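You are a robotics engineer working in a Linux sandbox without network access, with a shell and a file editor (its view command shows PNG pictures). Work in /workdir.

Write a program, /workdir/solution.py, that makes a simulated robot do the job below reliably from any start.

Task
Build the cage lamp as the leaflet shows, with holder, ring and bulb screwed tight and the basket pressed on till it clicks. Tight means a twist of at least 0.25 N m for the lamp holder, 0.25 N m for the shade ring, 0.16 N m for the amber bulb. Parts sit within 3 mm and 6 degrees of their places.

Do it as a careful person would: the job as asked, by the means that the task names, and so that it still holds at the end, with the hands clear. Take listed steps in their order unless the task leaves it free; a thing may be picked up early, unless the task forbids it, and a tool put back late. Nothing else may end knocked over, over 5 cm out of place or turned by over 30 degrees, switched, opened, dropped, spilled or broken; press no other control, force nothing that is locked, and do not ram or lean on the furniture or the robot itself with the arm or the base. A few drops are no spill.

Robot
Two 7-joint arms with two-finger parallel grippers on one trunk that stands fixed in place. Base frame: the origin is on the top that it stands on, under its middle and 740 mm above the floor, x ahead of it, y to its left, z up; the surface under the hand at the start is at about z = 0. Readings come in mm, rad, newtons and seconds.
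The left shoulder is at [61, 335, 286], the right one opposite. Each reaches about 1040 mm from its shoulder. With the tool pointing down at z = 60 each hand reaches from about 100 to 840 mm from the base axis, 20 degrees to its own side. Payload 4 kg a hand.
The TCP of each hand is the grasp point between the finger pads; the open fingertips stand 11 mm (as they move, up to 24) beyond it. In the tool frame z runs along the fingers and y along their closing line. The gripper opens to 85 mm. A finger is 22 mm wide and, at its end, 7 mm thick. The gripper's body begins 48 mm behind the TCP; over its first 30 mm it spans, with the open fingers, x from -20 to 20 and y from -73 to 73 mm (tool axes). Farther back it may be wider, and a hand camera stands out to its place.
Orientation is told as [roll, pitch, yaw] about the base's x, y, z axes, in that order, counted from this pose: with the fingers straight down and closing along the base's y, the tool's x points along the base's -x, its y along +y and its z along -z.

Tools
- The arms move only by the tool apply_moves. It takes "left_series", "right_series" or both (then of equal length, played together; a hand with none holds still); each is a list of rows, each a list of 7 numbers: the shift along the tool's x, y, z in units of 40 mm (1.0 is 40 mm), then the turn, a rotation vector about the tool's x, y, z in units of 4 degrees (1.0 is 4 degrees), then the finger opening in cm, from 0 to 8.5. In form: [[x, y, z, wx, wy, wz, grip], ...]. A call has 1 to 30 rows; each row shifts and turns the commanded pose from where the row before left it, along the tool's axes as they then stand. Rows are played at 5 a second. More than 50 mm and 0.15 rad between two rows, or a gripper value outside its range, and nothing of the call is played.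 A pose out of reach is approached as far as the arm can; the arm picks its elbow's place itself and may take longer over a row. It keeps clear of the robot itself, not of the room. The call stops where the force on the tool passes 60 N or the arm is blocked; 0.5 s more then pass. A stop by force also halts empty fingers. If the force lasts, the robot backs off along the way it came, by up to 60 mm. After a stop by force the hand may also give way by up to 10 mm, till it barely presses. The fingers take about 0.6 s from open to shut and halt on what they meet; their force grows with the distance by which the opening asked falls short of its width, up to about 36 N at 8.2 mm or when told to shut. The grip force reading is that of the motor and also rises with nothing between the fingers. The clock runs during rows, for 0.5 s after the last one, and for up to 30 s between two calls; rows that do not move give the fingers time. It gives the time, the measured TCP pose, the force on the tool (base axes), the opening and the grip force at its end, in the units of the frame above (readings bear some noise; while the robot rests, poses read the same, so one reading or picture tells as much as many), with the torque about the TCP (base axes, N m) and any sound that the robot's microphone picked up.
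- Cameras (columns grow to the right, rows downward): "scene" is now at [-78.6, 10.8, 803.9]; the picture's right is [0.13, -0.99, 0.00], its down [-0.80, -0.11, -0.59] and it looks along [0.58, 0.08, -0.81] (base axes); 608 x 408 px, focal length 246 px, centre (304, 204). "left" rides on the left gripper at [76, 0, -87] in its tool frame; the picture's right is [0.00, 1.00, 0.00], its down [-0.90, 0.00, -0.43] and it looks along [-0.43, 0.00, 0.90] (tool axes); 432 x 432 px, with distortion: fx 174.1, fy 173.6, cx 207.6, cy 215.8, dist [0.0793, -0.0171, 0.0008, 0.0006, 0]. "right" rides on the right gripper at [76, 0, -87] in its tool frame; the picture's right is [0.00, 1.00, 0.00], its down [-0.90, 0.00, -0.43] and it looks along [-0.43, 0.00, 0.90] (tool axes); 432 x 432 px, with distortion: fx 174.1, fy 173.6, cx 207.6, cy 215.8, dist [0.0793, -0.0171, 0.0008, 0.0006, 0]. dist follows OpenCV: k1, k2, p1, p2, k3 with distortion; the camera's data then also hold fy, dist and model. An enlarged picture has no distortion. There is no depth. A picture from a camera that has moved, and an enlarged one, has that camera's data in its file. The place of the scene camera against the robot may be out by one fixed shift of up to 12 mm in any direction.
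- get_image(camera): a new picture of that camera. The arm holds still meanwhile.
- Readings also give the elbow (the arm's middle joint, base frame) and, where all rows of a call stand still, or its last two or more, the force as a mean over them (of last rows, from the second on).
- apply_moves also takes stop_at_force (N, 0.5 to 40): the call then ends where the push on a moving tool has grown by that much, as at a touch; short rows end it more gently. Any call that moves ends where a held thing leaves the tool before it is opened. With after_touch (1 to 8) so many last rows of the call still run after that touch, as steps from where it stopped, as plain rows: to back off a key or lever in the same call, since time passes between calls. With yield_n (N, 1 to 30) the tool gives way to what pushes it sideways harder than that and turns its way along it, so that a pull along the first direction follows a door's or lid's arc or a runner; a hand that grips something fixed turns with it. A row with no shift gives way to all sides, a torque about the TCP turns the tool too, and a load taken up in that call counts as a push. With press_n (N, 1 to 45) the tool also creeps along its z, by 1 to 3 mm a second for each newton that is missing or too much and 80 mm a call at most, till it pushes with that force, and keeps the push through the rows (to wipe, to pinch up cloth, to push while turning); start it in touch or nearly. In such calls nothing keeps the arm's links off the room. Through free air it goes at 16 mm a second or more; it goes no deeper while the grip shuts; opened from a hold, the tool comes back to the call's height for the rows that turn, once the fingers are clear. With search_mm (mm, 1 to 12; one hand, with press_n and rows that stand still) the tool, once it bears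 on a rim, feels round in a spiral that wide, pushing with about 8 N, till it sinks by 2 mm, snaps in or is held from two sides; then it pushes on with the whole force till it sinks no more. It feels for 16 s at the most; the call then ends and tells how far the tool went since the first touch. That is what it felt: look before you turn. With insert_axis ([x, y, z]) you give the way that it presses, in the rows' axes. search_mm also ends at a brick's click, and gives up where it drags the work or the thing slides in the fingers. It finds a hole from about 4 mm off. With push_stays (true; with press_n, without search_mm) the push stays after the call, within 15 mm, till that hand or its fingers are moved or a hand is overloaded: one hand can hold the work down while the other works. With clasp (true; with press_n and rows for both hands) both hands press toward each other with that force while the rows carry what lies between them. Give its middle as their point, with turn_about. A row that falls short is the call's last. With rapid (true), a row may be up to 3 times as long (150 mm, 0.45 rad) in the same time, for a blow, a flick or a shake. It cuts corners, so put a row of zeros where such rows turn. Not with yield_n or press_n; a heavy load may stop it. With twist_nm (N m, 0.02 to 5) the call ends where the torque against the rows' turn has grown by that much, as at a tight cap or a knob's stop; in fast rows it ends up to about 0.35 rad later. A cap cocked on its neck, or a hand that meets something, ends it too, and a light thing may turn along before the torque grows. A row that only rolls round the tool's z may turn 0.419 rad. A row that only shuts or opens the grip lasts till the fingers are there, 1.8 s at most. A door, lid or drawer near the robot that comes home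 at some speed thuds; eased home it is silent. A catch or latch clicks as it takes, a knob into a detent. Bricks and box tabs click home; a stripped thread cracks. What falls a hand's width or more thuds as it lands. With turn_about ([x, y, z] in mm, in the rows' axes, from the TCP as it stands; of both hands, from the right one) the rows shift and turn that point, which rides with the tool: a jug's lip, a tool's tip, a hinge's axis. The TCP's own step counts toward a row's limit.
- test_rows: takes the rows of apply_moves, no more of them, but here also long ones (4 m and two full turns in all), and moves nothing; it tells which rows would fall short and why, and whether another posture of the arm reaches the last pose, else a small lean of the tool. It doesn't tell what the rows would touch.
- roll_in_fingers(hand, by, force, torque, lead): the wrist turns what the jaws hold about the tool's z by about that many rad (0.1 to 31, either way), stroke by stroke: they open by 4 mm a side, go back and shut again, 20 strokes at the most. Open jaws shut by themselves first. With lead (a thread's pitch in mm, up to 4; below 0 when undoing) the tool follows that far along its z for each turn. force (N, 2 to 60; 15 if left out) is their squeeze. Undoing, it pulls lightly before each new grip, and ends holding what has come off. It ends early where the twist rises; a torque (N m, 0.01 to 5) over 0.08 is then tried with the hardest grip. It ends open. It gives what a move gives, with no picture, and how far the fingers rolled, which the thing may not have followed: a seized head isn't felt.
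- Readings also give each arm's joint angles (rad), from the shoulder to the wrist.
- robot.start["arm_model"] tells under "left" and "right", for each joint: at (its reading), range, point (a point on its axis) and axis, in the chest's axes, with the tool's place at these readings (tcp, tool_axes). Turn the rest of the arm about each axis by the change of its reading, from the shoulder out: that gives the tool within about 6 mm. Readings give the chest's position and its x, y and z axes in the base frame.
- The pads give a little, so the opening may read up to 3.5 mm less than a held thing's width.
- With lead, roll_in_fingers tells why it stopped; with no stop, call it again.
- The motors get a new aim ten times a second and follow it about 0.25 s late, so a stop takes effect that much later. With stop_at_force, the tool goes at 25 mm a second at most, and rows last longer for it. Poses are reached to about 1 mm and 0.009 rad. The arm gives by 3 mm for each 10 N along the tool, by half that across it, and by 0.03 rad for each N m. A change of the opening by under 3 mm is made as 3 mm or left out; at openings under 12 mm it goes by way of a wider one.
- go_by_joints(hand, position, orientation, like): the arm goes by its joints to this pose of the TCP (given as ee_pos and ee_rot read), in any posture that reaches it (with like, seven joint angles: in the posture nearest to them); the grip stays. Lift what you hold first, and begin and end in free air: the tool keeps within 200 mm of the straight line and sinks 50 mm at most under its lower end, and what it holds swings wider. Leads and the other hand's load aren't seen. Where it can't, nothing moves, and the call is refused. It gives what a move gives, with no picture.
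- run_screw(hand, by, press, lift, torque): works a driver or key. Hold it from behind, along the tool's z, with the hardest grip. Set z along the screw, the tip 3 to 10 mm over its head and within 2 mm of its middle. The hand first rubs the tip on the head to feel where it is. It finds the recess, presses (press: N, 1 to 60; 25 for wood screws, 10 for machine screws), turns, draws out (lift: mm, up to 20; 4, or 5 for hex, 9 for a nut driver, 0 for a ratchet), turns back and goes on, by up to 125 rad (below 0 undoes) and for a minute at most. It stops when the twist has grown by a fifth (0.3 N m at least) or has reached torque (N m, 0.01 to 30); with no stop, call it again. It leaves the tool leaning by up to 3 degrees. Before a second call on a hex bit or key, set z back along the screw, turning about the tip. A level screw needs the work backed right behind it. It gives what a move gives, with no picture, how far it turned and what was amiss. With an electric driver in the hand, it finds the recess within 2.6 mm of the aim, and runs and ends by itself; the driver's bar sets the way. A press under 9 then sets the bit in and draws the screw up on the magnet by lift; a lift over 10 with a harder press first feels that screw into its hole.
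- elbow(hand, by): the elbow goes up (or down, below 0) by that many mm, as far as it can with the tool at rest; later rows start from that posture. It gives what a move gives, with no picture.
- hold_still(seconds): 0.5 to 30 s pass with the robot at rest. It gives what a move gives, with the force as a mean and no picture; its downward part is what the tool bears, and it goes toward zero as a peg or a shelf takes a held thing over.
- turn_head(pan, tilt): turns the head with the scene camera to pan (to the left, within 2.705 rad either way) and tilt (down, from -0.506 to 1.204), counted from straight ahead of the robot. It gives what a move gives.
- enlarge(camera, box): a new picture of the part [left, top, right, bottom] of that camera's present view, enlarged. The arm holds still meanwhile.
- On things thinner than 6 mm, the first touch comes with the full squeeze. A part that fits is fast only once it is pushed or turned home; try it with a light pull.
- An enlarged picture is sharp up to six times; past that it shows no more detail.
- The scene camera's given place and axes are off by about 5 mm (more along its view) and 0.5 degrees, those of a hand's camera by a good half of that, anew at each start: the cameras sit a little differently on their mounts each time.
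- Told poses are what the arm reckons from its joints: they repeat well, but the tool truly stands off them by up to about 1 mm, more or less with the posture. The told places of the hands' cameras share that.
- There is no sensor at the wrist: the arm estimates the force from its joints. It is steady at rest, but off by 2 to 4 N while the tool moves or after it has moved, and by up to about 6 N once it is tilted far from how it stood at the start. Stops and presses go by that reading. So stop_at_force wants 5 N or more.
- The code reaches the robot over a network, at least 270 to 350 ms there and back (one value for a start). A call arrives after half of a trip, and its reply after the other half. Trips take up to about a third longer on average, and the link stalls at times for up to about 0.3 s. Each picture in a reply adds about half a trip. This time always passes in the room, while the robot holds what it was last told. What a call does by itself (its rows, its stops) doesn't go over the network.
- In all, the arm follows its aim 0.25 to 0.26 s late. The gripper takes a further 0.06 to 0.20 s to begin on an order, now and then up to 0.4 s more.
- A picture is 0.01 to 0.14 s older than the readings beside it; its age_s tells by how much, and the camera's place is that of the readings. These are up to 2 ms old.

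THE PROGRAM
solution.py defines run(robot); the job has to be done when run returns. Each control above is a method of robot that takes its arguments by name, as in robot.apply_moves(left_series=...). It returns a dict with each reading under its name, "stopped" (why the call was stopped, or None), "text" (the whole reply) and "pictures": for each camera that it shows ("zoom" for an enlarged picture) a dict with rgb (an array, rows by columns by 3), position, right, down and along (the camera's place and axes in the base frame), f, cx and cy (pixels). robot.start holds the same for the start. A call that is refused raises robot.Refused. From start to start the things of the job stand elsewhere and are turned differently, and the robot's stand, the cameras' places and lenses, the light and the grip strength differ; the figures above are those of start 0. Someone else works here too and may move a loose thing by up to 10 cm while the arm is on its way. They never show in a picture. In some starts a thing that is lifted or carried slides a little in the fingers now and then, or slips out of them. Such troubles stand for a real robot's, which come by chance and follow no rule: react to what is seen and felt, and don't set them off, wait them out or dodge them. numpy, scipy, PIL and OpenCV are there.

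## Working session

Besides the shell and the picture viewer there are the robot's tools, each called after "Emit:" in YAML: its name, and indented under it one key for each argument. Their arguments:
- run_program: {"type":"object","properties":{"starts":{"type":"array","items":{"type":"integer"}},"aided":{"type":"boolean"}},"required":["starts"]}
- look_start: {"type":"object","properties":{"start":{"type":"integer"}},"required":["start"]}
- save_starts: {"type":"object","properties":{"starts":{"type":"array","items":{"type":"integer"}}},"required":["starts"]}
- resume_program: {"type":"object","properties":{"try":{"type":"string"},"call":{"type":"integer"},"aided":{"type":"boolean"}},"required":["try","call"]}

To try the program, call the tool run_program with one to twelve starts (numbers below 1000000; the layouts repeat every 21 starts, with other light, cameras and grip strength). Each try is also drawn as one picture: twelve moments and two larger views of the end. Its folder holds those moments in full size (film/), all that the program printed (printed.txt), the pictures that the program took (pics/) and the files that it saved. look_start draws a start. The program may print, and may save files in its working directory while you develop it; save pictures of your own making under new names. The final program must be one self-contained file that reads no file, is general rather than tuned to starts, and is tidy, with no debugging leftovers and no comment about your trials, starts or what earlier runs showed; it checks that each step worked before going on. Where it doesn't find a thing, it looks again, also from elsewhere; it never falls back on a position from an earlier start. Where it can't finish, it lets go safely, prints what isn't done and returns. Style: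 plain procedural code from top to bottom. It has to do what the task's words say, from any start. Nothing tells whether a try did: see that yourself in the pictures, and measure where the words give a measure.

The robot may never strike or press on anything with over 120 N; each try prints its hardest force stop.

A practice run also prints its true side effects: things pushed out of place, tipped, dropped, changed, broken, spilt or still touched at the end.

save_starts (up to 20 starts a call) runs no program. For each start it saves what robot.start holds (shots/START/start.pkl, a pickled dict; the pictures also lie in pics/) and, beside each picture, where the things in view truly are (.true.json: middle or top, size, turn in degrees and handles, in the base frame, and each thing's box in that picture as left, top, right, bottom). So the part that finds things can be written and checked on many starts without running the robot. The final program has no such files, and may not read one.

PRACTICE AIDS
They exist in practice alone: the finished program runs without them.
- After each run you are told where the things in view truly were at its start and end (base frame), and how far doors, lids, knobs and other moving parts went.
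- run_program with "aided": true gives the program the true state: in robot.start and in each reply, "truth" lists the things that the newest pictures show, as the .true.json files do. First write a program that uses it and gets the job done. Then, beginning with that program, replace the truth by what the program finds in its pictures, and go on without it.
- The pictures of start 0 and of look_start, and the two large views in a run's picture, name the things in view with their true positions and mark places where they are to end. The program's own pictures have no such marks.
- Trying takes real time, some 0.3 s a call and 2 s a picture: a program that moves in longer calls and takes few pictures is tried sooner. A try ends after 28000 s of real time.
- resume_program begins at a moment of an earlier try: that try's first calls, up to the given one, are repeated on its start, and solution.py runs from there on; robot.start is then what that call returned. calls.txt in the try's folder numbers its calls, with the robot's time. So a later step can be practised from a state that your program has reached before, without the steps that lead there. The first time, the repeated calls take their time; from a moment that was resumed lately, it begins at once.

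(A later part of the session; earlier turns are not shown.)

```bash
cd /workdir && cat dev/p4.py
```

```text
# ---------------------------------------------------------------- knowing where things are

def note(name, pose):
    """Keep a thing's pose, and with a board's those of the pegs or the nest on it."""
    W["poses"][name] = pose
    fittings = {"stem board": {"1 peg": 80, "2 peg": 10, "3 peg": -70}, "bulb board": {"nest": 70}}
    for fitting, x in fittings.get(name, {}).items():
        W["poses"][fitting] = place(pose, (x, -115, BOARD_TOP)), np.eye(3)


def remoteness(point):
    """How much less a find counts for lying far from the boards."""
    boards = [distance(name, pose, point) for name, pose in W["poses"].items() if kind(name) == "board"]
    return 0.4 * ramp(min(boards, default=0), 100, 400)


def find(view, name, centre, reach):
    """The likeliest place of a thing in a wide picture as (match, pose), leaving out places where it proved not to be."""
    found = [(value - remoteness(pose[0]), pose) for (value, pose), *_ in search(view, name, centre, reach, 4)
             if all(np.linalg.norm(middle(name, pose) - point) > 30 for point in W["not at"].get(name, ()))]
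    return max(found, key=lambda f: f[0], default=(0.0, None))


def survey_table():
    """Find the base, the leaflet, the boards and the parts in the head's picture."""
    view, centre = scene_view(), np.array([480.0, 0, 0])
    for name in ("lamp", "leaflet"):
        value, pose = find(view, name, centre, 560)
        if value < 0.3:
            raise Trouble(f"the {name} is not to be seen")
        note(name, nudge(view, name, pose, 8)[1])
    note("lamp", with_screws(view, W["poses"]["lamp"]) or W["poses"]["lamp"])
    boards = [nudge(view, "board", found[0][1], 10)[1] for found in search(view, "board", centre, 560, 2)]
    for name, pose in zip(("stem board", "bulb board"), sorted(boards, key=lambda pose: pose[0][1])):
        note(name, pose)
    for name in ("crown", "basket", "holder", "bulb", "ring", "cup", "stem"):
        value, pose = find(view, name, centre, 560)
        if value > 0.3:
            note(name, pose)


def seek(name):
    """Look all over for a thing that is not where it was thought to be: from the head, then with the hands."""
    last = W["poses"].pop(name, None)
    park()
    value, pose = find(scene_view(), name, np.array([480.0, 0, 0]), 560)
    points = [np.array([x, y, 0.0]) for x in (550, 250, 800) for y in (-300, 0, 300)]
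    points.sort(key=lambda point: np.linalg.norm(point - last[0]) if last else 0)
    for point in points:
        hand, view_pose = plan_look(point, 400) if value < 0.45 else (None, None)
        if hand:
            travel(hand, view_pose)
            value, pose = find(hand_view(hand), name, point, 260)
    if value < 0.45:
        raise Trouble(f"the {name} is nowhere to be seen")
    note(name, pose)


def update_neighbours(view, name):
    """Set right the poses of the things around a part, as far as a wide picture shows them."""
    for other, pose in list(W["poses"].items()):
        if other in (name, "leaflet", "nest") or kind(other) == "peg":
            continue
        if distance(other, pose, middle(name, W["poses"][name])) > 150:
            continue
        points = place(pose, template(other, local(pose, view["eye"][0]))[0])
        if sample(view["clear"], project(view, points)).mean() > 0.5:
            value, better = nudge(view, other, pose, 10)
            if value < 0.25 and other in STEPS:
                value, better = find(view, other, pose[0], 130)
            if value > 0.4 and other != "lamp":
                note(other, better)


def locate(hand, name):
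    """Measure a loose part from where the hand is, also if it lies on something; tells whether it was found."""
    wide, centre = hand_view(hand), middle(name, W["poses"][name])
    update_neighbours(wide, name)
    for aloft in (False, True):
        heights = np.arange(40, lamp_top() + 70, 25) if aloft else ()
        finds = [found[0] for found in search(wide, name, centre, 150, 3, heights)]
        finds.sort(key=lambda f: 0.15 * (np.linalg.norm(middle(name, f[1]) - centre) > 30) - f[0])
        for value, pose in finds[:2]:
            if value > 0.25:
                close = hand_view(hand, middle(name, pose), W["shapes"][name]["size"] * 1.15 + 10)
                quality, pose = measure(close, name, middle(name, pose), aloft)
                if quality > (0.8 if aloft else 0.65):
                    note(name, pose)
                    return True
    return False


def lamp_view(hand, point, half, cover):
    """A picture in which a part, given as its name and pose, is marked as hiding the lamp."""
    view = hand_view(hand, point, half)
    for loop in W["shapes"][cover[0]]["loops"] if cover else ():
        if loop[:, 0].max() < 60:
            hide(view, rim_points(*cover, loop + [1.5, 0]))
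    return view


def locate_lamp(hand, cover=None, doubt=0.0):
    """Measure where the lamp stands, with so much doubt of its height; returns the picture and the pose seen in it."""
    size = W["shapes"]["lamp"]["corners"][:, 0].max() * 1.15 + 14
    for wider in (False, True):
        pose = W["poses"]["lamp"]
        if wider:
            value, found = find(lamp_view(hand, None, 0, cover), "lamp", pose[0], 150)
            pose = found[0] if found else pose[0], pose[1]
        view = lamp_view(hand, middle("lamp", pose), size, cover)
        share, pose = max((fit(view, "lamp", start, [4, 4, doubt, 0, 0, 0], reach=7)
                           for start in (pose, nudge(view, "lamp", pose, 14)[1])), key=lambda result: result[0])
        if share > 0.35:
            pose = with_screws(view, pose) or pose
            note("lamp", (pose[0] * [1, 1, 0], pose[1]))
            return view, pose
    raise Trouble("the lamp is not where it stood")


def calibrate(hand):
    """Find how the hand's camera sits on its mount, from views of the bare base from all around."""
    views, out = [], on_lamp(0)[0] - W["arm"][hand]["point"][1]
    for step, (x, z) in enumerate([(0, 110), (70, 200), (-50, 130)] * 4):
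        axes = about_z(np.arctan2(out[1], out[0]) + np.radians(30 + 60 * step)) @ DOWN_TOOL
        pose = on_lamp(42)[0] - axes @ [x, 0, z], axes
        if hand_gaps(pose[0][None], axes[None], hand_points(85))[0] < 20:
            continue
        try:
            travel(hand, pose)
        except Trouble:
            continue
        if hand not in W["table"]:
            hand_view(hand)
        before = on_lamp(0)[0]
        view, seen = locate_lamp(hand, doubt=5)
        if np.linalg.norm(on_lamp(0)[0] - before) > 14:
            views.clear()
        views.append((view["told"], local(view["eye"], seen[0] + 42 * UP)))
        if len(views) == 6:
            break

    def errors(x):
        misses = [local(compose(told, (x[:3], turn(x[3:6]))), np.r_[x[6:], 42]) - point for told, point in views]
        weighed = [miss - 0.7 * (miss @ unit(point)) * unit(point) for miss, (_, point) in zip(misses, views)]
        return np.r_[np.ravel(weighed) / 0.4, x[:3] / 3, x[3:6] / 0.005]

    x = least_squares(errors, np.r_[np.zeros(6), W["poses"]["lamp"][0][:2]], loss="soft_l1", f_scale=2).x
    W["mount"][hand] = x[:3], turn(x[3:6])
    note("lamp", (np.r_[x[6:], 0], W["poses"]["lamp"][1]))


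def see_in_hand(hand, name, held):
    """The pose in the hand of a part that is thought to be held like this; None if it isn't seen there."""
    now = tool(hand)
    expected = compose(now, held)
    view = hand_view(hand, middle(name, expected), W["shapes"][name]["size"] * 1.1 + 8)
    pads = place(now, UP * 15)
    spins = [turn(now[1][:, 1] * a) for a in np.radians([0, -8, 8, -16, 16, -25, 25])]
    poses = [(pads + spin @ (expected[0] - pads), spin @ expected[1]) for spin in spins]
    shifts = grid(np.zeros(3), 18, 1.5)[:, [0, 2, 1]] @ now[1].T
    table = scores(view, name, poses, shifts) - 0.004 * np.linalg.norm(shifts, axis=1)
    results = [fit(view, name, expected, [2, 1.5, 0.7, 0.01, 0.015, 0.02 * (name == "crown")], now[1])]
    for i in np.argsort(-table.max(1))[:3]:
        results.append(fit(view, name, (poses[i][0] + shifts[table[i].argmax()], poses[i][1]),
                           [3, 1.5, 4, 0.01, 0.1, 0.02 * (name == "crown")], now[1]))
    values = [share + 0.5 * scores(view, name, [pose], np.zeros((1, 3)))[0, 0] for share, pose in results]
    surprises = [0.4 * angle_between(pose[1], expected[1]) for _, pose in results]
    best = int(np.argmax(np.array(values) - surprises + [0.08, 0, 0, 0]))
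    return compose(inverse(now), results[best][1]) if values[best] > 0.55 else None


# ---------------------------------------------------------------- handling

def take(name):
    """Look at a part, take it, and lift it gently; returns the hand."""
    shunned, seen_from = W["shunned"].setdefault(name, []), None
    for _ in range(8):
        if name not in W["poses"]:
            seek(name)
        plan = plan_take(name, shunned)
        if plan:
            hand, pose, width, held = plan
            hover = pose[0] - BACK * pose[1][:, 2], pose[1]
            if seen_from == hand and np.linalg.norm(hover[0] - tool(hand)[0]) < 35 and angle_between(
                    hover[1], tool(hand)[1]) < 0.3:
                break
        else:
            (hand, hover), width = plan_look(middle(name, W["poses"][name]), 260 + 20 * len(shunned)), 60
            if not hand or seen_from:
                raise Trouble(f"no way was found to take the {name}")
        grip(hand, width)
        travel(hand, hover)
        seen_from = hand if locate(hand, name) else None
        if not seen_from:
            W["not at"].setdefault(name, []).append(middle(name, W["poses"][name]))
            seek(name)
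    else:
        raise Trouble(f"the {name} could not be approached")
    W["not at"][name] = []
    grip(hand, width)
    line(hand, *hover)
    line(hand, pose[0] - 45 * pose[1][:, 2])
    feel(hand, pose[0])
    short = np.linalg.norm(tool(hand)[0] - pose[0])
    held = see_in_hand(hand, name, compose(inverse(tool(hand)), compose(pose, held)))
    if short > 4 or held is None:
        shunned.append(pose)
        raise Trouble(f"the fingers did not get around the {name}")
    grip(hand, 0)
    if abs(opening(hand) - GRIPS[name][0]) > 3 or opening(hand) < 1.5:
        shunned.append(pose)
        grip(hand, width)
        raise Trouble(f"the fingers did not close on the {name} as they should")
    W["held"], W["taken from"] = (name, held), (pose, width)
    del W["poses"][name]
    line(hand, W["aim"][hand][0] + 20 * UP, speed=14)
    line(hand, W["aim"][hand][0] + 40 * UP, speed=40)
    check_hold(hand)
    return hand


def check_hold(hand):
    """Look at how the part now sits in the fingers."""
    name, held = W["held"]
    W["held"] = name, see_in_hand(hand, name, held) or held


def let_go(hand, width):
    """Open the fingers where the part rests, and draw them back."""
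    name, held = W["held"]
    W["held"], W["poses"][name] = None, compose(tool(hand), held)
    grip(hand, width)
    back_off(hand)


def set_down(hand):
    """Set what the hand holds on a free place."""
    pose, width = plan_rest(hand, *W["held"]) or W["taken from"]
    travel(hand, (pose[0] + 50 * UP, pose[1]))
    feel(hand, pose[0] - 12 * UP, 5)
    let_go(hand, width)


def underside(hand):
    return place(tool(hand), W["held"][1][0])[2]


def over_lamp(hand, height):
    """The tool's pose that has the held part upright over the lamp at a height, turned as little as can be."""
    name, held = W["held"]
    now = compose(W["aim"][hand], held)
    if name in SPOKES:
        target = min(turns(name, goal_on_lamp(name, height)), key=lambda pose: angle_between(pose[1], now[1]))
    else:
        target = on_lamp(height)[0], Rot.align_vectors([UP], [now[1][:, 2]])[0].as_matrix() @ now[1]
    return compose(target, inverse(held))


def put_on(hand):
    """Lower the held part onto the lamp till it rests where it should; returns the opening that frees it there.

    Returns None if the part cannot go on as it is held.
    """
    name, held = W["held"]
    (entry, rest, _), top, options = STEPS[name], clear_height(), rate_on_lamp([hand], name, [held])
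    if not options or not may_go_on(name, np.degrees(np.arccos(-held[1][2, 2]))):
        return None
    _, _, _, pose, width = options[0]
    travel(hand, (pose[0] + UP * (top - rest), pose[1]))
    lifted = False
    for aside in np.array([(0, 0, 0)] * 3 + [(1.3, 0, 0), (-1.3, 0, 0), (0, 1.3, 0), (0, -1.3, 0)]):
        check_hold(hand)
        try:
            view, _ = locate_lamp(hand, (name, compose(tool(hand), W["held"][1])))
        except Trouble:
            if lifted and feel(hand, W["aim"][hand][0] - UP * (top - rest + 10)):
                return width  # the part had caught, and the lamp had come up with it
            raise
        if name == "basket":
            W["spokes"] = W["poses"]["lamp"][1].T @ with_spokes(view, "crown", on_lamp(STEPS["crown"][2]))[1]
        hover = over_lamp(hand, top)
        if np.linalg.norm(hover[0] - W["aim"][hand][0]) > 15:
            travel(hand, hover)
            continue
        line(hand, hover[0] + aside, hover[1])
        line(hand, over_lamp(hand, entry + 5)[0] + aside, speed=40)
        if feel(hand, over_lamp(hand, rest - 8)[0] + aside) and abs(underside(hand) - rest) < 3.3:
            return width
        line(hand, W["aim"][hand][0] + UP * (top - underside(hand)), speed=25)
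        lifted = True
    raise Trouble(f"the {name} would not go on")


def see_on_lamp(hand, name, height):
    """Whether the hand's camera sees a part upright on the lamp at about a height."""
    locate_lamp(hand, (name, on_lamp(height)))
    part, below = W["shapes"][name], moved(W["shapes"]["lamp"]["outlines"], -height)
    both = make_shape(below + part["outlines"], [])
    W["shapes"]["seated"] = dict(part, skin=both["skin"], paint=both["paint"])
    view = hand_view(hand, middle(name, on_lamp(height)), part["size"] * 1.15 + 10)
    share, pose = fit(view, "seated", on_lamp(height), [1, 1, 3, 0.04, 0.04, 0], reach=7)
    return share > (0.3 if name == "ring" else 0.45) and abs(pose[0][2] - height - 1) < 4.5 and tilt(pose) < 0.1


def is_on_lamp(name, height):
    """Look whether a part is on the lamp at about a height: from where the hand is, then from other sides."""
    for spin in (0.0, 2.1, 2.1):
        hand = W["busy"]
        if spin or not hand or tool(hand)[1][2, 2] > -0.9:
            hand = go_over_lamp([height + 2 * W["shapes"][name]["middle"][2] + 70], spin)
        if see_on_lamp(hand, name, height):
            return True
    return False


def roll_room(hand):
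    """How far the wrist can still roll clockwise, and back."""
    axes, frame = [values[0] for values in chain(hand, joints(hand))[1::2]]
    q = joints(hand)[6] * np.sign(axes[6] @ frame[:, 2])
    return 2.9 - q, 2.9 + q


def roll(hand, angle, sink=0.0, pause=0, **options):
    """Roll the tool clockwise about its z while it sinks, then rest for some rows; what it grips counts as turned."""
    (position, axes), before = W["aim"][hand], tool(hand)
    count = max(int(np.ceil(abs(angle) / (0.3 if angle > 0 else 0.4))), 1)
    shares = np.r_[np.arange(1, count + 1) / count, np.ones(pause)]
    reply = play(hand, [(position - UP * sink * s, axes @ about_z(angle * s)) for s in shares], **options)
    if W["grip"][hand] == 0:
        W["turned"] += (heading(compose(inverse(before), tool(hand))) + 0.5) % (2 * np.pi) - 0.5
    return reply


def tighten(hand, name):
    """Turn the part on in small steps, with the lamp pressed onto the top; tells whether it became tight.

    The twist is felt at rest after each step, and counted from what was felt while the thread still ran free.
    """
    _, _, wanted, count = THREADS[name]
    line(hand, W["aim"][hand][0] - 4 * UP, speed=15)
    felt = []
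    while len(felt) < 60 and roll_room(hand)[0] > 0.05:
        felt.append(roll(hand, 0.03, pause=2)[hand + "_moment"][2])
        if len(felt) >= count and np.mean(felt[-count:]) - np.clip(np.mean(felt[:8]), 0, 0.12) > wanted:
            return True
    return False


def screw_height(name, more=0.0):
    """The height of a screwed part's underside, as far as it has been turned and so much more."""
    return np.interp(W["turned"] + more, [0, 2 * np.pi * THREADS[name][0]], STEPS[name][1:])


def screw(name):
    """Turn a part that rests on its thread home, stroke by stroke, and tighten it."""
    width, (seat, tips, _, _), facet = GRIPS[name][0], THREADS[name], np.pi / 6
    height = tips + finger_reach(width)
    hand = go_over_lamp([height + 70, height])
    grip(hand, width + 20)
    locate_lamp(hand, (name, on_lamp(screw_height(name))))
    position = on_lamp(height)[0]
    line(hand, position + 70 * UP)
    line(hand, position + 40 * UP)
    if feel(hand, position) and tool(hand)[0][2] > height + 2:
        raise Trouble(f"the fingers did not get around the {name} on the lamp")
    for _ in range(12):
        grip(hand, width + 10)
        W["aim"][hand] = tool(hand)
        line(hand, position, about_z(heading(compose(tool(hand), (0 * UP, DOWN_TOOL)))) @ DOWN_TOOL)
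        roll(hand, -(roll_room(hand)[1] // facet) * facet)
        grip(hand, 0)
        if abs(opening(hand) - width) > 4:
            raise Trouble(f"the fingers did not close on the {name} on the lamp")
        line(hand, position - 4 * UP)
        room, free = roll_room(hand)[0], 2 * np.pi * seat - 0.6 - W["turned"]
        last = 0 <= free < room - 1.5
        angle = free if last else min(room - 0.4, free - 0.2 if free > 0 else room - 1.5)
        stopped = roll(hand, angle, screw_height(name) - screw_height(name, angle), twist_nm=0.4)["stopped"]
        tight = (stopped or last) and tighten(hand, name)
        grip(hand, width + 10)
        line(hand, position)
        if tight:
            return back_off(hand)
    raise Trouble(f"the {name} turns without getting tight")


def press_home(hand):
    """Press the basket down till it clicks."""
    position, axes = W["aim"][hand]
    for depth in range(4, 32, 3):
        reply = play(hand, [(position - depth * UP, axes)])
        if "snap" in reply.get("heard", "") or "click" in reply.get("heard", ""):
            return line(hand, position - 2 * UP)
        if reply["stopped"] or reply[hand + "_wrist_force"][2] > 38:
            break
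    line(hand, position)
    raise Trouble("the basket did not click")


def add_to_lamp(name):
    """Count a part that is in its place as a piece of the lamp."""
    lamp, part, height = W["shapes"]["lamp"], W["shapes"][name], STEPS[name][2]
    W["shapes"]["lamp"] = make_shape(lamp["outlines"] + moved(part["outlines"], height),
                                     lamp["wires"] + [np.add(wire, [0, height]) for wire in part["wires"]])
    W["poses"].pop(name, None)


def begin(robot):
    """Take in the robot's make, and take both hands up and aside."""
    start = robot.start
    W.update({"robot": robot, "now": start, "held": None, "busy": None, "poses": {}, "table": {}, "not at": {},
              "shunned": {}, "turned": 0.0, "spokes": about_z(0.04), "arm": {}, "aim": {}, "grip": {}, "lens": {}, "parked": {}})
    W["shapes"] = {name: make_shape(outlines, [SPOKES[name]] if name in SPOKES else [])
                   for name, outlines in PROFILES.items()}
    W["mount"] = {camera: (np.zeros(3), np.eye(3)) for camera in HANDS + ("scene",)}
    for hand in HANDS:
        arm = {key: np.array(value, float) for key, value in start["arm_model"][hand].items()}
        W["arm"][hand] = dict(arm, axis=unit(arm["axis"]), chest=np.array(start["chest position"], float))
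        W["aim"][hand], W["grip"][hand] = tool(hand), 85.0
        view = make_view(hand, start["pictures"][hand])
        W["lens"][hand] = dict(f=view["f"], centre=view["centre"], dist=start["pictures"][hand]["dist"],
                               pose=compose(inverse(tool(hand)), view["told"]))
        W["parked"][hand] = postures(hand, *[part[None] for part in parking_pose(hand)])[0][0]


def clear_view():
    for hand in HANDS:
        line(hand, np.r_[W["aim"][hand][0][:2], 390.0])
        swing(hand, W["parked"][hand], parking_pose(hand))
    call("turn_head", pan=0.0, tilt=0.95)


def build(name):
    """Take a part and put it on; if it cannot go on as it is held, set it down better and take it again."""
    for _ in range(5):
        hand = take(name)
        width = put_on(hand)
        if width:
            if name == "basket":
                press_home(hand)
            return let_go(hand, width)
        set_down(hand)
    raise Trouble(f"the {name} could not be turned the right way up")


def get_clear():
    """Set down what is held; or, if the fingers are at something, open them and draw back."""
    hand = W["busy"]
    if hand:
        W["aim"][hand] = position, axes = tool(hand)
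        if W["held"]:
            line(hand, position + UP * np.clip(clear_height() - underside(hand), 0, 50), speed=25)
            set_down(hand)
        elif hand_gaps(position[None], axes[None], hand_points(max(opening(hand), 10)))[0] < 25:
            grip(hand, max(opening(hand) + 10, W["grip"][hand]))
            back_off(hand)


def mount(name):
    """Bring a part to its place on the lamp, trying again when something goes wrong."""
    placed = False
    for attempt in range(7):
        try:
            if attempt:
                get_clear()
            if not placed:
                build(name)
                placed, W["turned"] = True, 0.0
            if not is_on_lamp(name, screw_height(name) if name in THREADS else STEPS[name][2]) and not W["turned"]:
                placed = False
                W["poses"].pop(name, None)
                raise Trouble(f"the {name} is not on the lamp")
            if name in THREADS:
                screw(name)
                if not is_on_lamp(name, STEPS[name][2]):
                    raise Trouble(f"the {name} is not screwed home")
            return add_to_lamp(name)
        except Trouble as trouble:
            print(f"Trying again, as {trouble}.")
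    raise Trouble(f"the {name} could not be mounted")


def run(robot):
    begin(robot)
    left = list(STEPS)
    try:
        clear_view()
        survey_table()
        for hand in HANDS:
            calibrate(hand)
        while left:
            mount(left[0])
            left.pop(0)
        print("The lamp is built.")
    except Trouble as trouble:
        print(f"Stopped, as {trouble}. Not mounted: {', '.join(left)}.")
    for _ in range(3):
        try:
            get_clear()
            return park()
        except Trouble as trouble:
            print(f"The hand is not clear yet, as {trouble}.")
```

```bash
cd /workdir && cat dev/p3.py
```

```text
# ---------------------------------------------------------------- planning

def chain(hand, q):
    """For each posture: the joints' places and axes, and the tool's place and axes."""
    arm, q = W["arm"][hand], np.atleast_2d(q)
    R, t = np.tile(np.eye(3), (len(q), 1, 1)), np.tile(arm["chest"], (len(q), 1))
    points, axes = np.zeros((2, len(q), 7, 3))
    for j in range(7):
        points[:, j], axes[:, j] = R @ arm["point"][j] + t, R @ arm["axis"][j]
        R = R @ turn(np.outer(q[:, j] - arm["at"][j], arm["axis"][j]))
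        t = points[:, j] - R @ arm["point"][j]
    return points, axes, R @ arm["tcp"] + t, R @ arm["tool_axes"].T


def postures(hand, positions, frames, like=(0, 0.6, 0, 1.4, 0, 1.2, 0)):
    """Postures for tool poses, elbow up unless they are to be like another, and by how many mm each of them misses."""
    low, high = W["arm"][hand]["range"].T + np.array([[0.1, 0.1, 0.1, 0.2, 0.1, 0.06, 0.0]]) * [[1], [-0.4]]
    q = np.zeros((len(positions), 7)) + like
    for _ in range(30):
        points, axes, p, R = chain(hand, q)
        error = np.hstack([(positions - p) / 300, frames[:, :, 2] - R[:, :, 2]])
        slopes = np.concatenate([np.cross(axes, p[:, None] - points) / 300, np.cross(axes, R[:, None, :, 2])], 2)
        slopes[:, 6] = 0
        miss = np.linalg.norm(error, axis=1, keepdims=True)
        damped = slopes.transpose(0, 2, 1) @ slopes + 2e-3 * np.eye(6)
        step = slopes @ np.linalg.solve(damped, (error * np.minimum(1, 0.4 / (miss + 1e-9)))[..., None])
        q = np.clip(q + step[..., 0], low, high)
    x, wanted = R[:, :, 0], frames[:, :, 0]
    q[:, 6] = np.arctan2((np.cross(x, wanted) * axes[:, 6]).sum(1), (x * wanted).sum(1))
    return q, 300 * miss[:, 0]


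def hand_points(width):
    """Points on the hand's surface in the tool frame, closest together at the fingertips."""
    points = []
    for i, block in enumerate(hand_blocks(width)):
        pitch = (6, 9, 14, 22)[i % 4] if i < 8 else 28
        shares = [np.linspace(0, 1, int(np.ceil(np.linalg.norm(block[k] - block[0]) / pitch)) + 1) for k in (4, 2, 1)]
        cube = np.stack(np.meshgrid(*shares), -1).reshape(-1, 3)
        cube = cube[(cube % 1 == 0).any(1)]
        points.append(np.einsum("na,nb,nc,abcd->nd", *[np.c_[1 - s, s] for s in cube.T], block.reshape(2, 2, 2, 3)))
    return np.vstack(points)


def gaps(points, skip=(), floor_bonus=0.0):
    """How far points are from the top and from all things, 40 mm at the most.

    The top and the boards count as floor_bonus lower, for fingertips that are meant to come close to them.
    """
    flat = points.reshape(-1, 3)
    gap = np.minimum(flat[:, 2] + floor_bonus, 40)
    for name, pose in W["poses"].items():
        if name not in skip:
            size = W["shapes"][kind(name)]["size"] + 40 if kind(name) not in BLOCKS else 400
            top = {"board": 50, "leaflet": 320}.get(kind(name), middle(name, pose)[2] + min(size, 170))
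            near = np.flatnonzero(flat[:, 2] < top)
            near = near[np.abs(flat[near, :2] - middle(name, pose)[:2]).max(1) < size]
            raised = flat[near] + UP * (floor_bonus if kind(name) == "board" else 0)
            gap[near] = np.minimum(gap[near], distance(name, pose, raised))
    return gap.reshape(points.shape[:-1])


def hand_gaps(positions, frames, points, skip=(), floor_bonus=0.0):
    """For each tool pose, the least gap of the points that ride with the tool."""
    return np.concatenate([np.zeros(0)] + [
        gaps(positions[i:i + 300, None] + points @ frames[i:i + 300].transpose(0, 2, 1), skip, floor_bonus).min(1)
        for i in range(0, len(positions), 300)])


def arm_points(hand, q):
    """Points along the middle of the upper arm, forearm and hand."""
    points, _, p, R = chain(hand, q)
    corners = np.stack([points[:, 1], points[:, 3], points[:, 5], p - 60 * R[:, :, 2]], 1)
    shares = np.linspace(0.15, 1, 6)[:, None, None, None]
    return (corners[:, :-1] * (1 - shares) + corners[:, 1:] * shares).transpose(1, 2, 0, 3).reshape(len(p), -1, 3)


def arm_gaps(hand, q):
    """For each posture, how far the arm stays from the things, the parked arm, the head's post and its own shoulder."""
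    own = arm_points(hand, q)
    other = arm_points(HANDS[hand == "left"], W["parked"][HANDS[hand == "left"]])[0]
    apart = np.linalg.norm(own[:, :, None] - other, axis=3).min((1, 2)) - 170
    post = np.linalg.norm(own[:, :, :2] + [30, 0], axis=2).min(1) - 170
    shoulder = np.linalg.norm(own[:, 11:, :2] - W["arm"][hand]["point"][1, :2], axis=2).min(1) - 135
    things = np.min([gaps(own[:, :12] + 48 * side).min(1) for side in np.r_[np.eye(3), -np.eye(3)]], 0) - 10
    return np.min([apart, post, shoulder, things], 0)


def holds(name):
    """The ways to hold a part: the hand's lean from the part's axis in degrees, a cost, and the part's pose in it."""
    width, (y, z), depths = GRIPS[name]
    ways = []
    for lean in range(0, 136, 15):
        for side in (1, -1) if lean else (1,):
            axes = turn([0, side * np.radians(lean), 0]) * [1, -1, -1]
            for offset in {y, -y}:
                for rank, depth in enumerate(depths):
                    held = UP * (finger_reach(width) - depth) - axes @ [0, offset, z], axes
                    if distance(name, held, hand_points(width + 8)).min() > 1.5:
                        ways.append((lean, rank + (0.5 if side < 0 else 0), held))
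    return ways


def turns(name, pose):
    """A pose turned about its own axis in all the ways that come to the same."""
    poses = [(pose[0], pose[1] @ about_z(a)) for a in np.radians(np.arange(0, 360, 60 if name in SPOKES else 15))]
    return poses + [flipped(name, p) for p in poses if name in ("stem", "ring") and tilt(pose) > 0.6]


def rate(hands, name, helds, targets, lift=60.0):
    """Rate having the part at each target, held in each way by each hand, with fingers that open there.

    Returns (cost, hand, index of the way, tool pose, opening) for those that the arm reaches freely, cheapest first.
    """
    width = GRIPS[name][0]
    pairs = [(i, compose(target, inverse(held))) for i, held in enumerate(helds) for target in targets]
    pairs = [pair for pair in pairs if pair[1][1][2, 2] < 0.1]
    if not pairs:
        return []
    ways, p, R = (np.array(column) for column in zip(*[(i, *pose) for i, pose in pairs]))
    keep = hand_gaps(p, R, hand_points(width), [name]) > 0.7
    ways, p, R = ways[keep], p[keep], R[keep]
    room, openings = np.full(len(p), -1.0), np.zeros(len(p))
    for play in (5, 10):
        points = hand_points(width + 2 * play)
        gap = np.min([hand_gaps(p + shift, R, points, [name], 6) for shift in (0, -30 * R[:, :, 2], 30 * UP)], 0)
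        gap = np.minimum(gap, play * 0.9) * (hand_gaps(p, R, points, [name]) > 0.5)
        openings[gap > room], room = width + 2 * play, np.maximum(gap, room)
    keep = room > 1
    keep[keep] = hand_gaps(p[keep] - BACK * R[keep, :, 2], R[keep], hand_points(width + 20), [name]) > 8
    ways, p, R, room, openings = ways[keep], p[keep], R[keep], room[keep], openings[keep]
    rated = []
    for hand in hands if len(p) else ():
        q, miss = postures(hand, np.vstack([p, p - BACK * R[:, :, 2], p + lift * UP]), np.vstack([R, R, R]))
        good = ((miss < 1) & (np.abs(q[:, 6]) < 2.85) & (arm_gaps(hand, q) > 0)).reshape(3, -1).all(0)
        q = q.reshape(3, -1, 7)
        good &= np.ptp(q, axis=0).max(1) < 0.9
        cost = (6 / room + 0.3 * np.abs(q[1] - joints(hand)).max(1) + 1.5 * (1 + R[:, 2, 2]) + 6 * R[:, 2, 1] ** 2
                + 3 * ramp(q[:, :, 3].min(0), 0.7, 0.2) + 3 * ramp(np.abs(q[:, :, 5]).max(0), 1.75, 2.05)
                + 2 * ramp(np.abs(q[:, :, 5]).min(0), 0.3, 0.0) + ramp(np.abs(q[0, :, 6]), 2.4, 2.85))
        rated += [(cost[i], hand, ways[i], (p[i], R[i]), openings[i]) for i in np.flatnonzero(good)]
    return sorted(rated, key=lambda option: option[0])


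def on_lamp(height):
    origin, axes = W["poses"]["lamp"]
    return origin + UP * height, axes


def goal_on_lamp(name, height):
    """The pose that a part is given on the lamp; the spokes of crown and basket are to be in line with the screws."""
    origin, axes = on_lamp(height)
    return origin, axes @ W["spokes"] if name in SPOKES else axes


def lamp_top():
    return W["shapes"]["lamp"]["corners"][:, 1].max()


def clear_height():
    """The height at which a part's underside passes over the lamp."""
    return max(lamp_top() + 25, CRUISE + 5)


def rate_on_lamp(hands, name, helds):
    rest = STEPS[name][1]
    return rate(hands, name, helds, turns(name, goal_on_lamp(name, rest)), clear_height() - rest)


def may_go_on(name, lean):
    """Whether a part that is held with this lean, in degrees, can be put on the lamp."""
    return lean <= (92 if name == "bulb" else 5)


def plan_take(name, shunned):
    """The best way to take a part: one that can put it on, else one that can stand it up, else any.

    Returns the hand, the tool's pose, the opening and the part's pose in the hand; None if there is no way.
    """
    ways = holds(name)
    options = rate(HANDS, name, [way[2] for way in ways], turns(name, W["poses"][name]))
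    direct = sorted({option[2] for option in options if may_go_on(name, ways[option[2]][0])})
    later = {}
    for cost, hand, i, _, _ in rate_on_lamp(HANDS, name, [ways[i][2] for i in direct]):
        later.setdefault((hand, direct[i]), cost)
    points, totals = hand_points(GRIPS[name][0]), []
    stands = [name != "bulb" and local(held, points)[:, 2].min() > 0.7 for _, _, held in ways]
    for cost, hand, i, pose, _ in options:
        cost += later.get((hand, i), 15 + (ways[i][0] / 25) ** 2 if stands[i] else 35 + ways[i][0] / 40)
        cost += sum(8 for old in shunned if np.linalg.norm(old[0] - pose[0]) < 15 and angle_between(old[1], pose[1]) < 0.4)
        totals.append(cost + ways[i][1] + (0 if hand == W["busy"] else 1.5))
    if not options:
        return None
    _, hand, i, pose, width = options[np.argmin(totals)]
    return hand, pose, width, ways[i][2]


def plan_look(point, away, hands=HANDS):
    """A hand and a free tool pose from which its camera looks at a point from about that far away."""
    frames = np.array([about_z(a) @ turn([0, lean, 0]) @ about_z(b) @ DOWN_TOOL for lean in (0, 0.35, 0.7)
                       for a in np.radians(np.arange(0, 360, 30 if lean else 360))
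                       for b in np.radians(np.arange(0, 360, 45))])
    positions = point - frames @ (CAMERA_AT + unit([-0.25, 0, 1]) * away)
    free = hand_gaps(positions, frames, hand_points(85)) > 25
    best = (np.inf, None, None)
    for hand in hands:
        q, miss = postures(hand, positions, frames)
        cost = 0.3 * np.abs(q - joints(hand)).max(1) + 4 * (1 + frames[:, 2, 2]) + (hand != W["busy"])
        cost[~free | (miss > 1) | (np.abs(q[:, 6]) > 2.85) | (arm_gaps(hand, q) < 0)] = np.inf
        if cost.min() < best[0]:
            best = cost.min(), hand, (positions[cost.argmin()], frames[cost.argmin()])
    return best[1:]


def free_spots(hand, name):
    """Level places with room around them, well on the table and in easy reach of the hand."""
    flats = [(pose, BLOCKS[kind(other)]) for other, pose in W["poses"].items() if kind(other) in BLOCKS]
    corners = [place(pose, (x, y, 0))[:2] for pose, (half, side) in flats for x in (-half, half) for y, _ in side[:2]]
    table = cv2.convexHull(np.float32(corners + [(60, 400), (60, -400)]))
    shoulder, size = W["arm"][hand]["point"][1], W["shapes"][name]["size"]
    spots = grid(np.array([450.0, 0, 0]), 500, 20)
    spots = spots[[cv2.pointPolygonTest(table, tuple(spot[:2]), True) > size + 25 for spot in spots]]
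    for other, pose in W["poses"].items():
        if kind(other) == "board":
            edge = (np.abs(local(pose, spots)[:, :2]) - [120, 160]).max(1)
            spots[edge < 0, 2] = BOARD_TOP
            spots = spots[np.abs(edge) > size + 8]
    room = np.min([distance(other, pose, spots + UP * rise) for other, pose in W["poses"].items()
                   for rise in (5, 40, 130) if other != name and kind(other) != "board"], 0) - size
    worth = np.minimum(room, 90) - 0.2 * np.abs(np.linalg.norm((spots - shoulder)[:, :2], axis=1) - 480)
    q, miss = postures(hand, spots + 60 * UP, np.tile(DOWN_TOOL, (len(spots), 1, 1)))
    worth[(room < 20) | (miss > 1) | (arm_gaps(hand, q) < 20) | (q[:, 3] < 0.7)] = -np.inf
    chosen = []
    while len(chosen) < 5 and len(worth) and worth.max() > -np.inf:
        chosen.append(spots[worth.argmax()])
        worth[np.linalg.norm(spots - chosen[-1], axis=1) < 70] = -np.inf
    return chosen


def plan_rest(hand, name, held):
    """The tool's pose and opening with which to set a part down: standing if it can be, else lying."""
    lying = [lean for lean in FLAT_RESTS[name] if 0 < lean < 180]
    for leans in ([0] * (name != "bulb"), lying):
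        for spot in free_spots(hand, name):
            targets = []
            for lean in leans:
                for bearing in range(0, 360, 20 if lean else 360):
                    axes = about_z(np.radians(bearing)) @ turn([0, np.radians(lean), 0])
                    origin = spot - axes @ W["shapes"][name]["middle"] * [1, 1, 0]
                    poses = turns(name, (origin - UP * lowest(name, (np.zeros(3), axes)), axes))
                    targets += poses[::12] if lean else poses
            options = rate([hand], name, [held], targets)
            if options:
                return options[0][3:]
    return None


def plan_route(hand, pose):
    """Postures through which the arm gets to a tool pose without meeting anything."""
    start, (goal, miss) = joints(hand), postures(hand, pose[0][None], pose[1][None])
    if miss[0] > 2:
        raise Trouble(f"the {hand} hand does not reach that far")
    points, skip = hand_points(max(opening(hand), 10))[::2], []
    if W["held"]:
        points, skip = np.vstack([points, rim_points(*W["held"])]), [W["held"][0]]
    here, goal = tool(hand), goal[0]
    routes = [[goal]]
    for rise in (0, 40, 90, 150, 220, 320):
        height = max(here[0][2], pose[0][2]) + rise
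        vias = postures(hand, np.array([[*end[0][:2], height] for end in (here, pose)]), np.array([here[1], pose[1]]),
                        [start, goal])[0]
        vias[:, 6] = start[6], goal[6]
        routes += [[vias[0], goal], [vias[1], goal], [*vias, goal]]
    routes += [[*route[:1], np.r_[W["parked"][hand][:6], (start[6] + goal[6]) / 2], *route[1:]] for route in routes[3::3]]
    shortfalls = []
    for route in routes:
        q = along([start] + route, 0.06)
        _, _, p, R = chain(hand, q)
        gap = np.minimum(hand_gaps(p, R, points, skip), arm_gaps(hand, q) + 15)
        midway = np.minimum(*[np.linalg.norm(p[:, :2] - end[:2], axis=1) for end in (p[0], p[-1])]) > 70
        low = (p[:, 2] + (R[:, 2] @ points.T).min(1) < CRUISE)[midway].any()
        shortfalls.append(max(min(15, gap[0] - 1, gap[-1] - 1) - gap.min(), 0) + low + 99 * (gap.min() < 0))
        if shortfalls[-1] == 0:
            break
    if min(shortfalls) > 9:
        raise Trouble(f"the {hand} hand has no free way")
    return routes[np.argmin(shortfalls)]


# ---------------------------------------------------------------- moving

def after_move(hand, reply):
    """Note where a stopped move left the hand, and give up what was being done if the part is gone."""
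    if reply["stopped"]:
        W["aim"][hand] = tool(hand)
    if W["held"] and hand == W["busy"] and abs(opening(hand) - GRIPS[W["held"][0]][0]) > 6 - 4 * (W["held"][0] == "crown"):
        name, held = W["held"]
        below = place(tool(hand), held[0]) * [1, 1, 0]
        below[2] = lamp_top() if np.linalg.norm(below - on_lamp(0)[0]) < 70 else 0
        W["held"], W["poses"][name] = None, (below, np.eye(3))
        raise Trouble(f"the {name} slipped out of the fingers")
    return reply


def play(hand, poses, widths=None, **options):
    """Lead the tool through poses, one for each row."""
    rows, before = [], W["aim"][hand]
    for pose, width in zip(poses, widths or [W["grip"][hand]] * len(poses)):
        shift, spin = compose(inverse(before), pose)
        rows.append([*map(float, shift / 40), *map(float, Rot.from_matrix(spin).as_rotvec(degrees=True) / 4),
                     float(width) / 10])
        before, W["grip"][hand] = pose, width
    W["aim"][hand] = before
    return after_move(hand, call("apply_moves", **{hand + "_series": rows}, **options))


def line(hand, position, axes=None, speed=100.0, **options):
    """Move the tool straight to a pose, easing in and out unless it is to stop at a touch."""
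    start, frame = W["aim"][hand]
    spin = np.zeros(3) if axes is None else Rot.from_matrix(frame.T @ axes).as_rotvec()
    count = int(np.clip(np.ceil(5 * max(np.linalg.norm(position - start) / speed, np.linalg.norm(spin) / 0.3)), 1, 30))
    shares = np.arange(1, count + 1) / count
    if not options:
        shares = shares ** 2 * (3 - 2 * shares)
    return play(hand, [(start + (position - start) * s, frame @ turn(spin * s)) for s in shares], **options)


def feel(hand, position, force=7.0):
    """Move slowly toward a position; tells whether something was touched on the way."""
    return bool(line(hand, position, speed=25, stop_at_force=force)["stopped"])


def grip(hand, width):
    if width != W["grip"][hand]:
        play(hand, [W["aim"][hand]], [min(width, 85)])


def swing(hand, q, pose=None, splits=2):
    """Go by the joints to a posture, in shorter legs if the robot refuses the whole."""
    if pose is None:
        pose = [values[0] for values in chain(hand, q)[2:]]
    try:
        reply = call("go_by_joints", hand=hand, position=pose[0].tolist(), like=q.tolist(),
                     orientation=Rot.from_matrix(pose[1] @ DOWN_TOOL).as_euler("xyz").tolist())
    except Trouble:
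        if not splits:
            raise
        swing(hand, (joints(hand) + q) / 2, None, splits - 1)
        return swing(hand, q, pose, splits - 1)
    W["aim"][hand] = pose
    if after_move(hand, reply)["stopped"]:
        raise Trouble(f"the {hand} arm was stopped on its way")


def travel(hand, pose):
    """Bring a hand to a pose in free air, with the other one out of the way."""
    if W["busy"] not in (None, hand):
        park()
    W["busy"] = hand
    *vias, goal = plan_route(hand, pose)
    for q in vias:
        swing(hand, q)
    swing(hand, goal, pose)


def go_over_lamp(heights, spin=0.0):
    """Bring a hand that reaches all these heights over the lamp to the first, pointing down; returns the hand."""
    frames = np.array([about_z(a) @ DOWN_TOOL for a in np.radians(np.arange(0, 360, 15))])
    for hand in sorted(HANDS, key=lambda hand: hand != W["busy"]):
        q, miss = postures(hand, np.array([on_lamp(height)[0] for height in heights]), frames[[0] * len(heights)])
        if miss.max() < 1 and arm_gaps(hand, q).min() > 0:
            rolls = postures(hand, np.tile(on_lamp(heights[0])[0], (len(frames), 1)), frames)[0][:, 6]
            wanted = joints(hand)[6] + spin
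            wanted = (wanted + np.pi) % (2 * np.pi) - np.pi if spin else wanted
            travel(hand, (on_lamp(heights[0])[0], frames[np.abs(rolls - np.clip(wanted, -2.6, 2.6)).argmin()]))
            return hand
    raise Trouble("neither hand reaches over the lamp")


def parking_pose(hand):
    return np.array([300.0, 520.0 if hand == "left" else -520.0, 390.0]), about_z(np.pi) @ DOWN_TOOL


def park():
    """Take the working hand up and aside."""
    if W["busy"]:
        travel(W["busy"], parking_pose(W["busy"]))
        W["busy"] = None


def back_off(hand):
    """Draw the hand back along its fingers, and take its pose anew now that nothing pushes it."""
    position, axes = W["aim"][hand]
    line(hand, position - BACK * axes[:, 2], speed=70)
    if np.linalg.norm(tool(hand)[0] - W["aim"][hand][0]) > 2:
        W["aim"][hand] = tool(hand)
```

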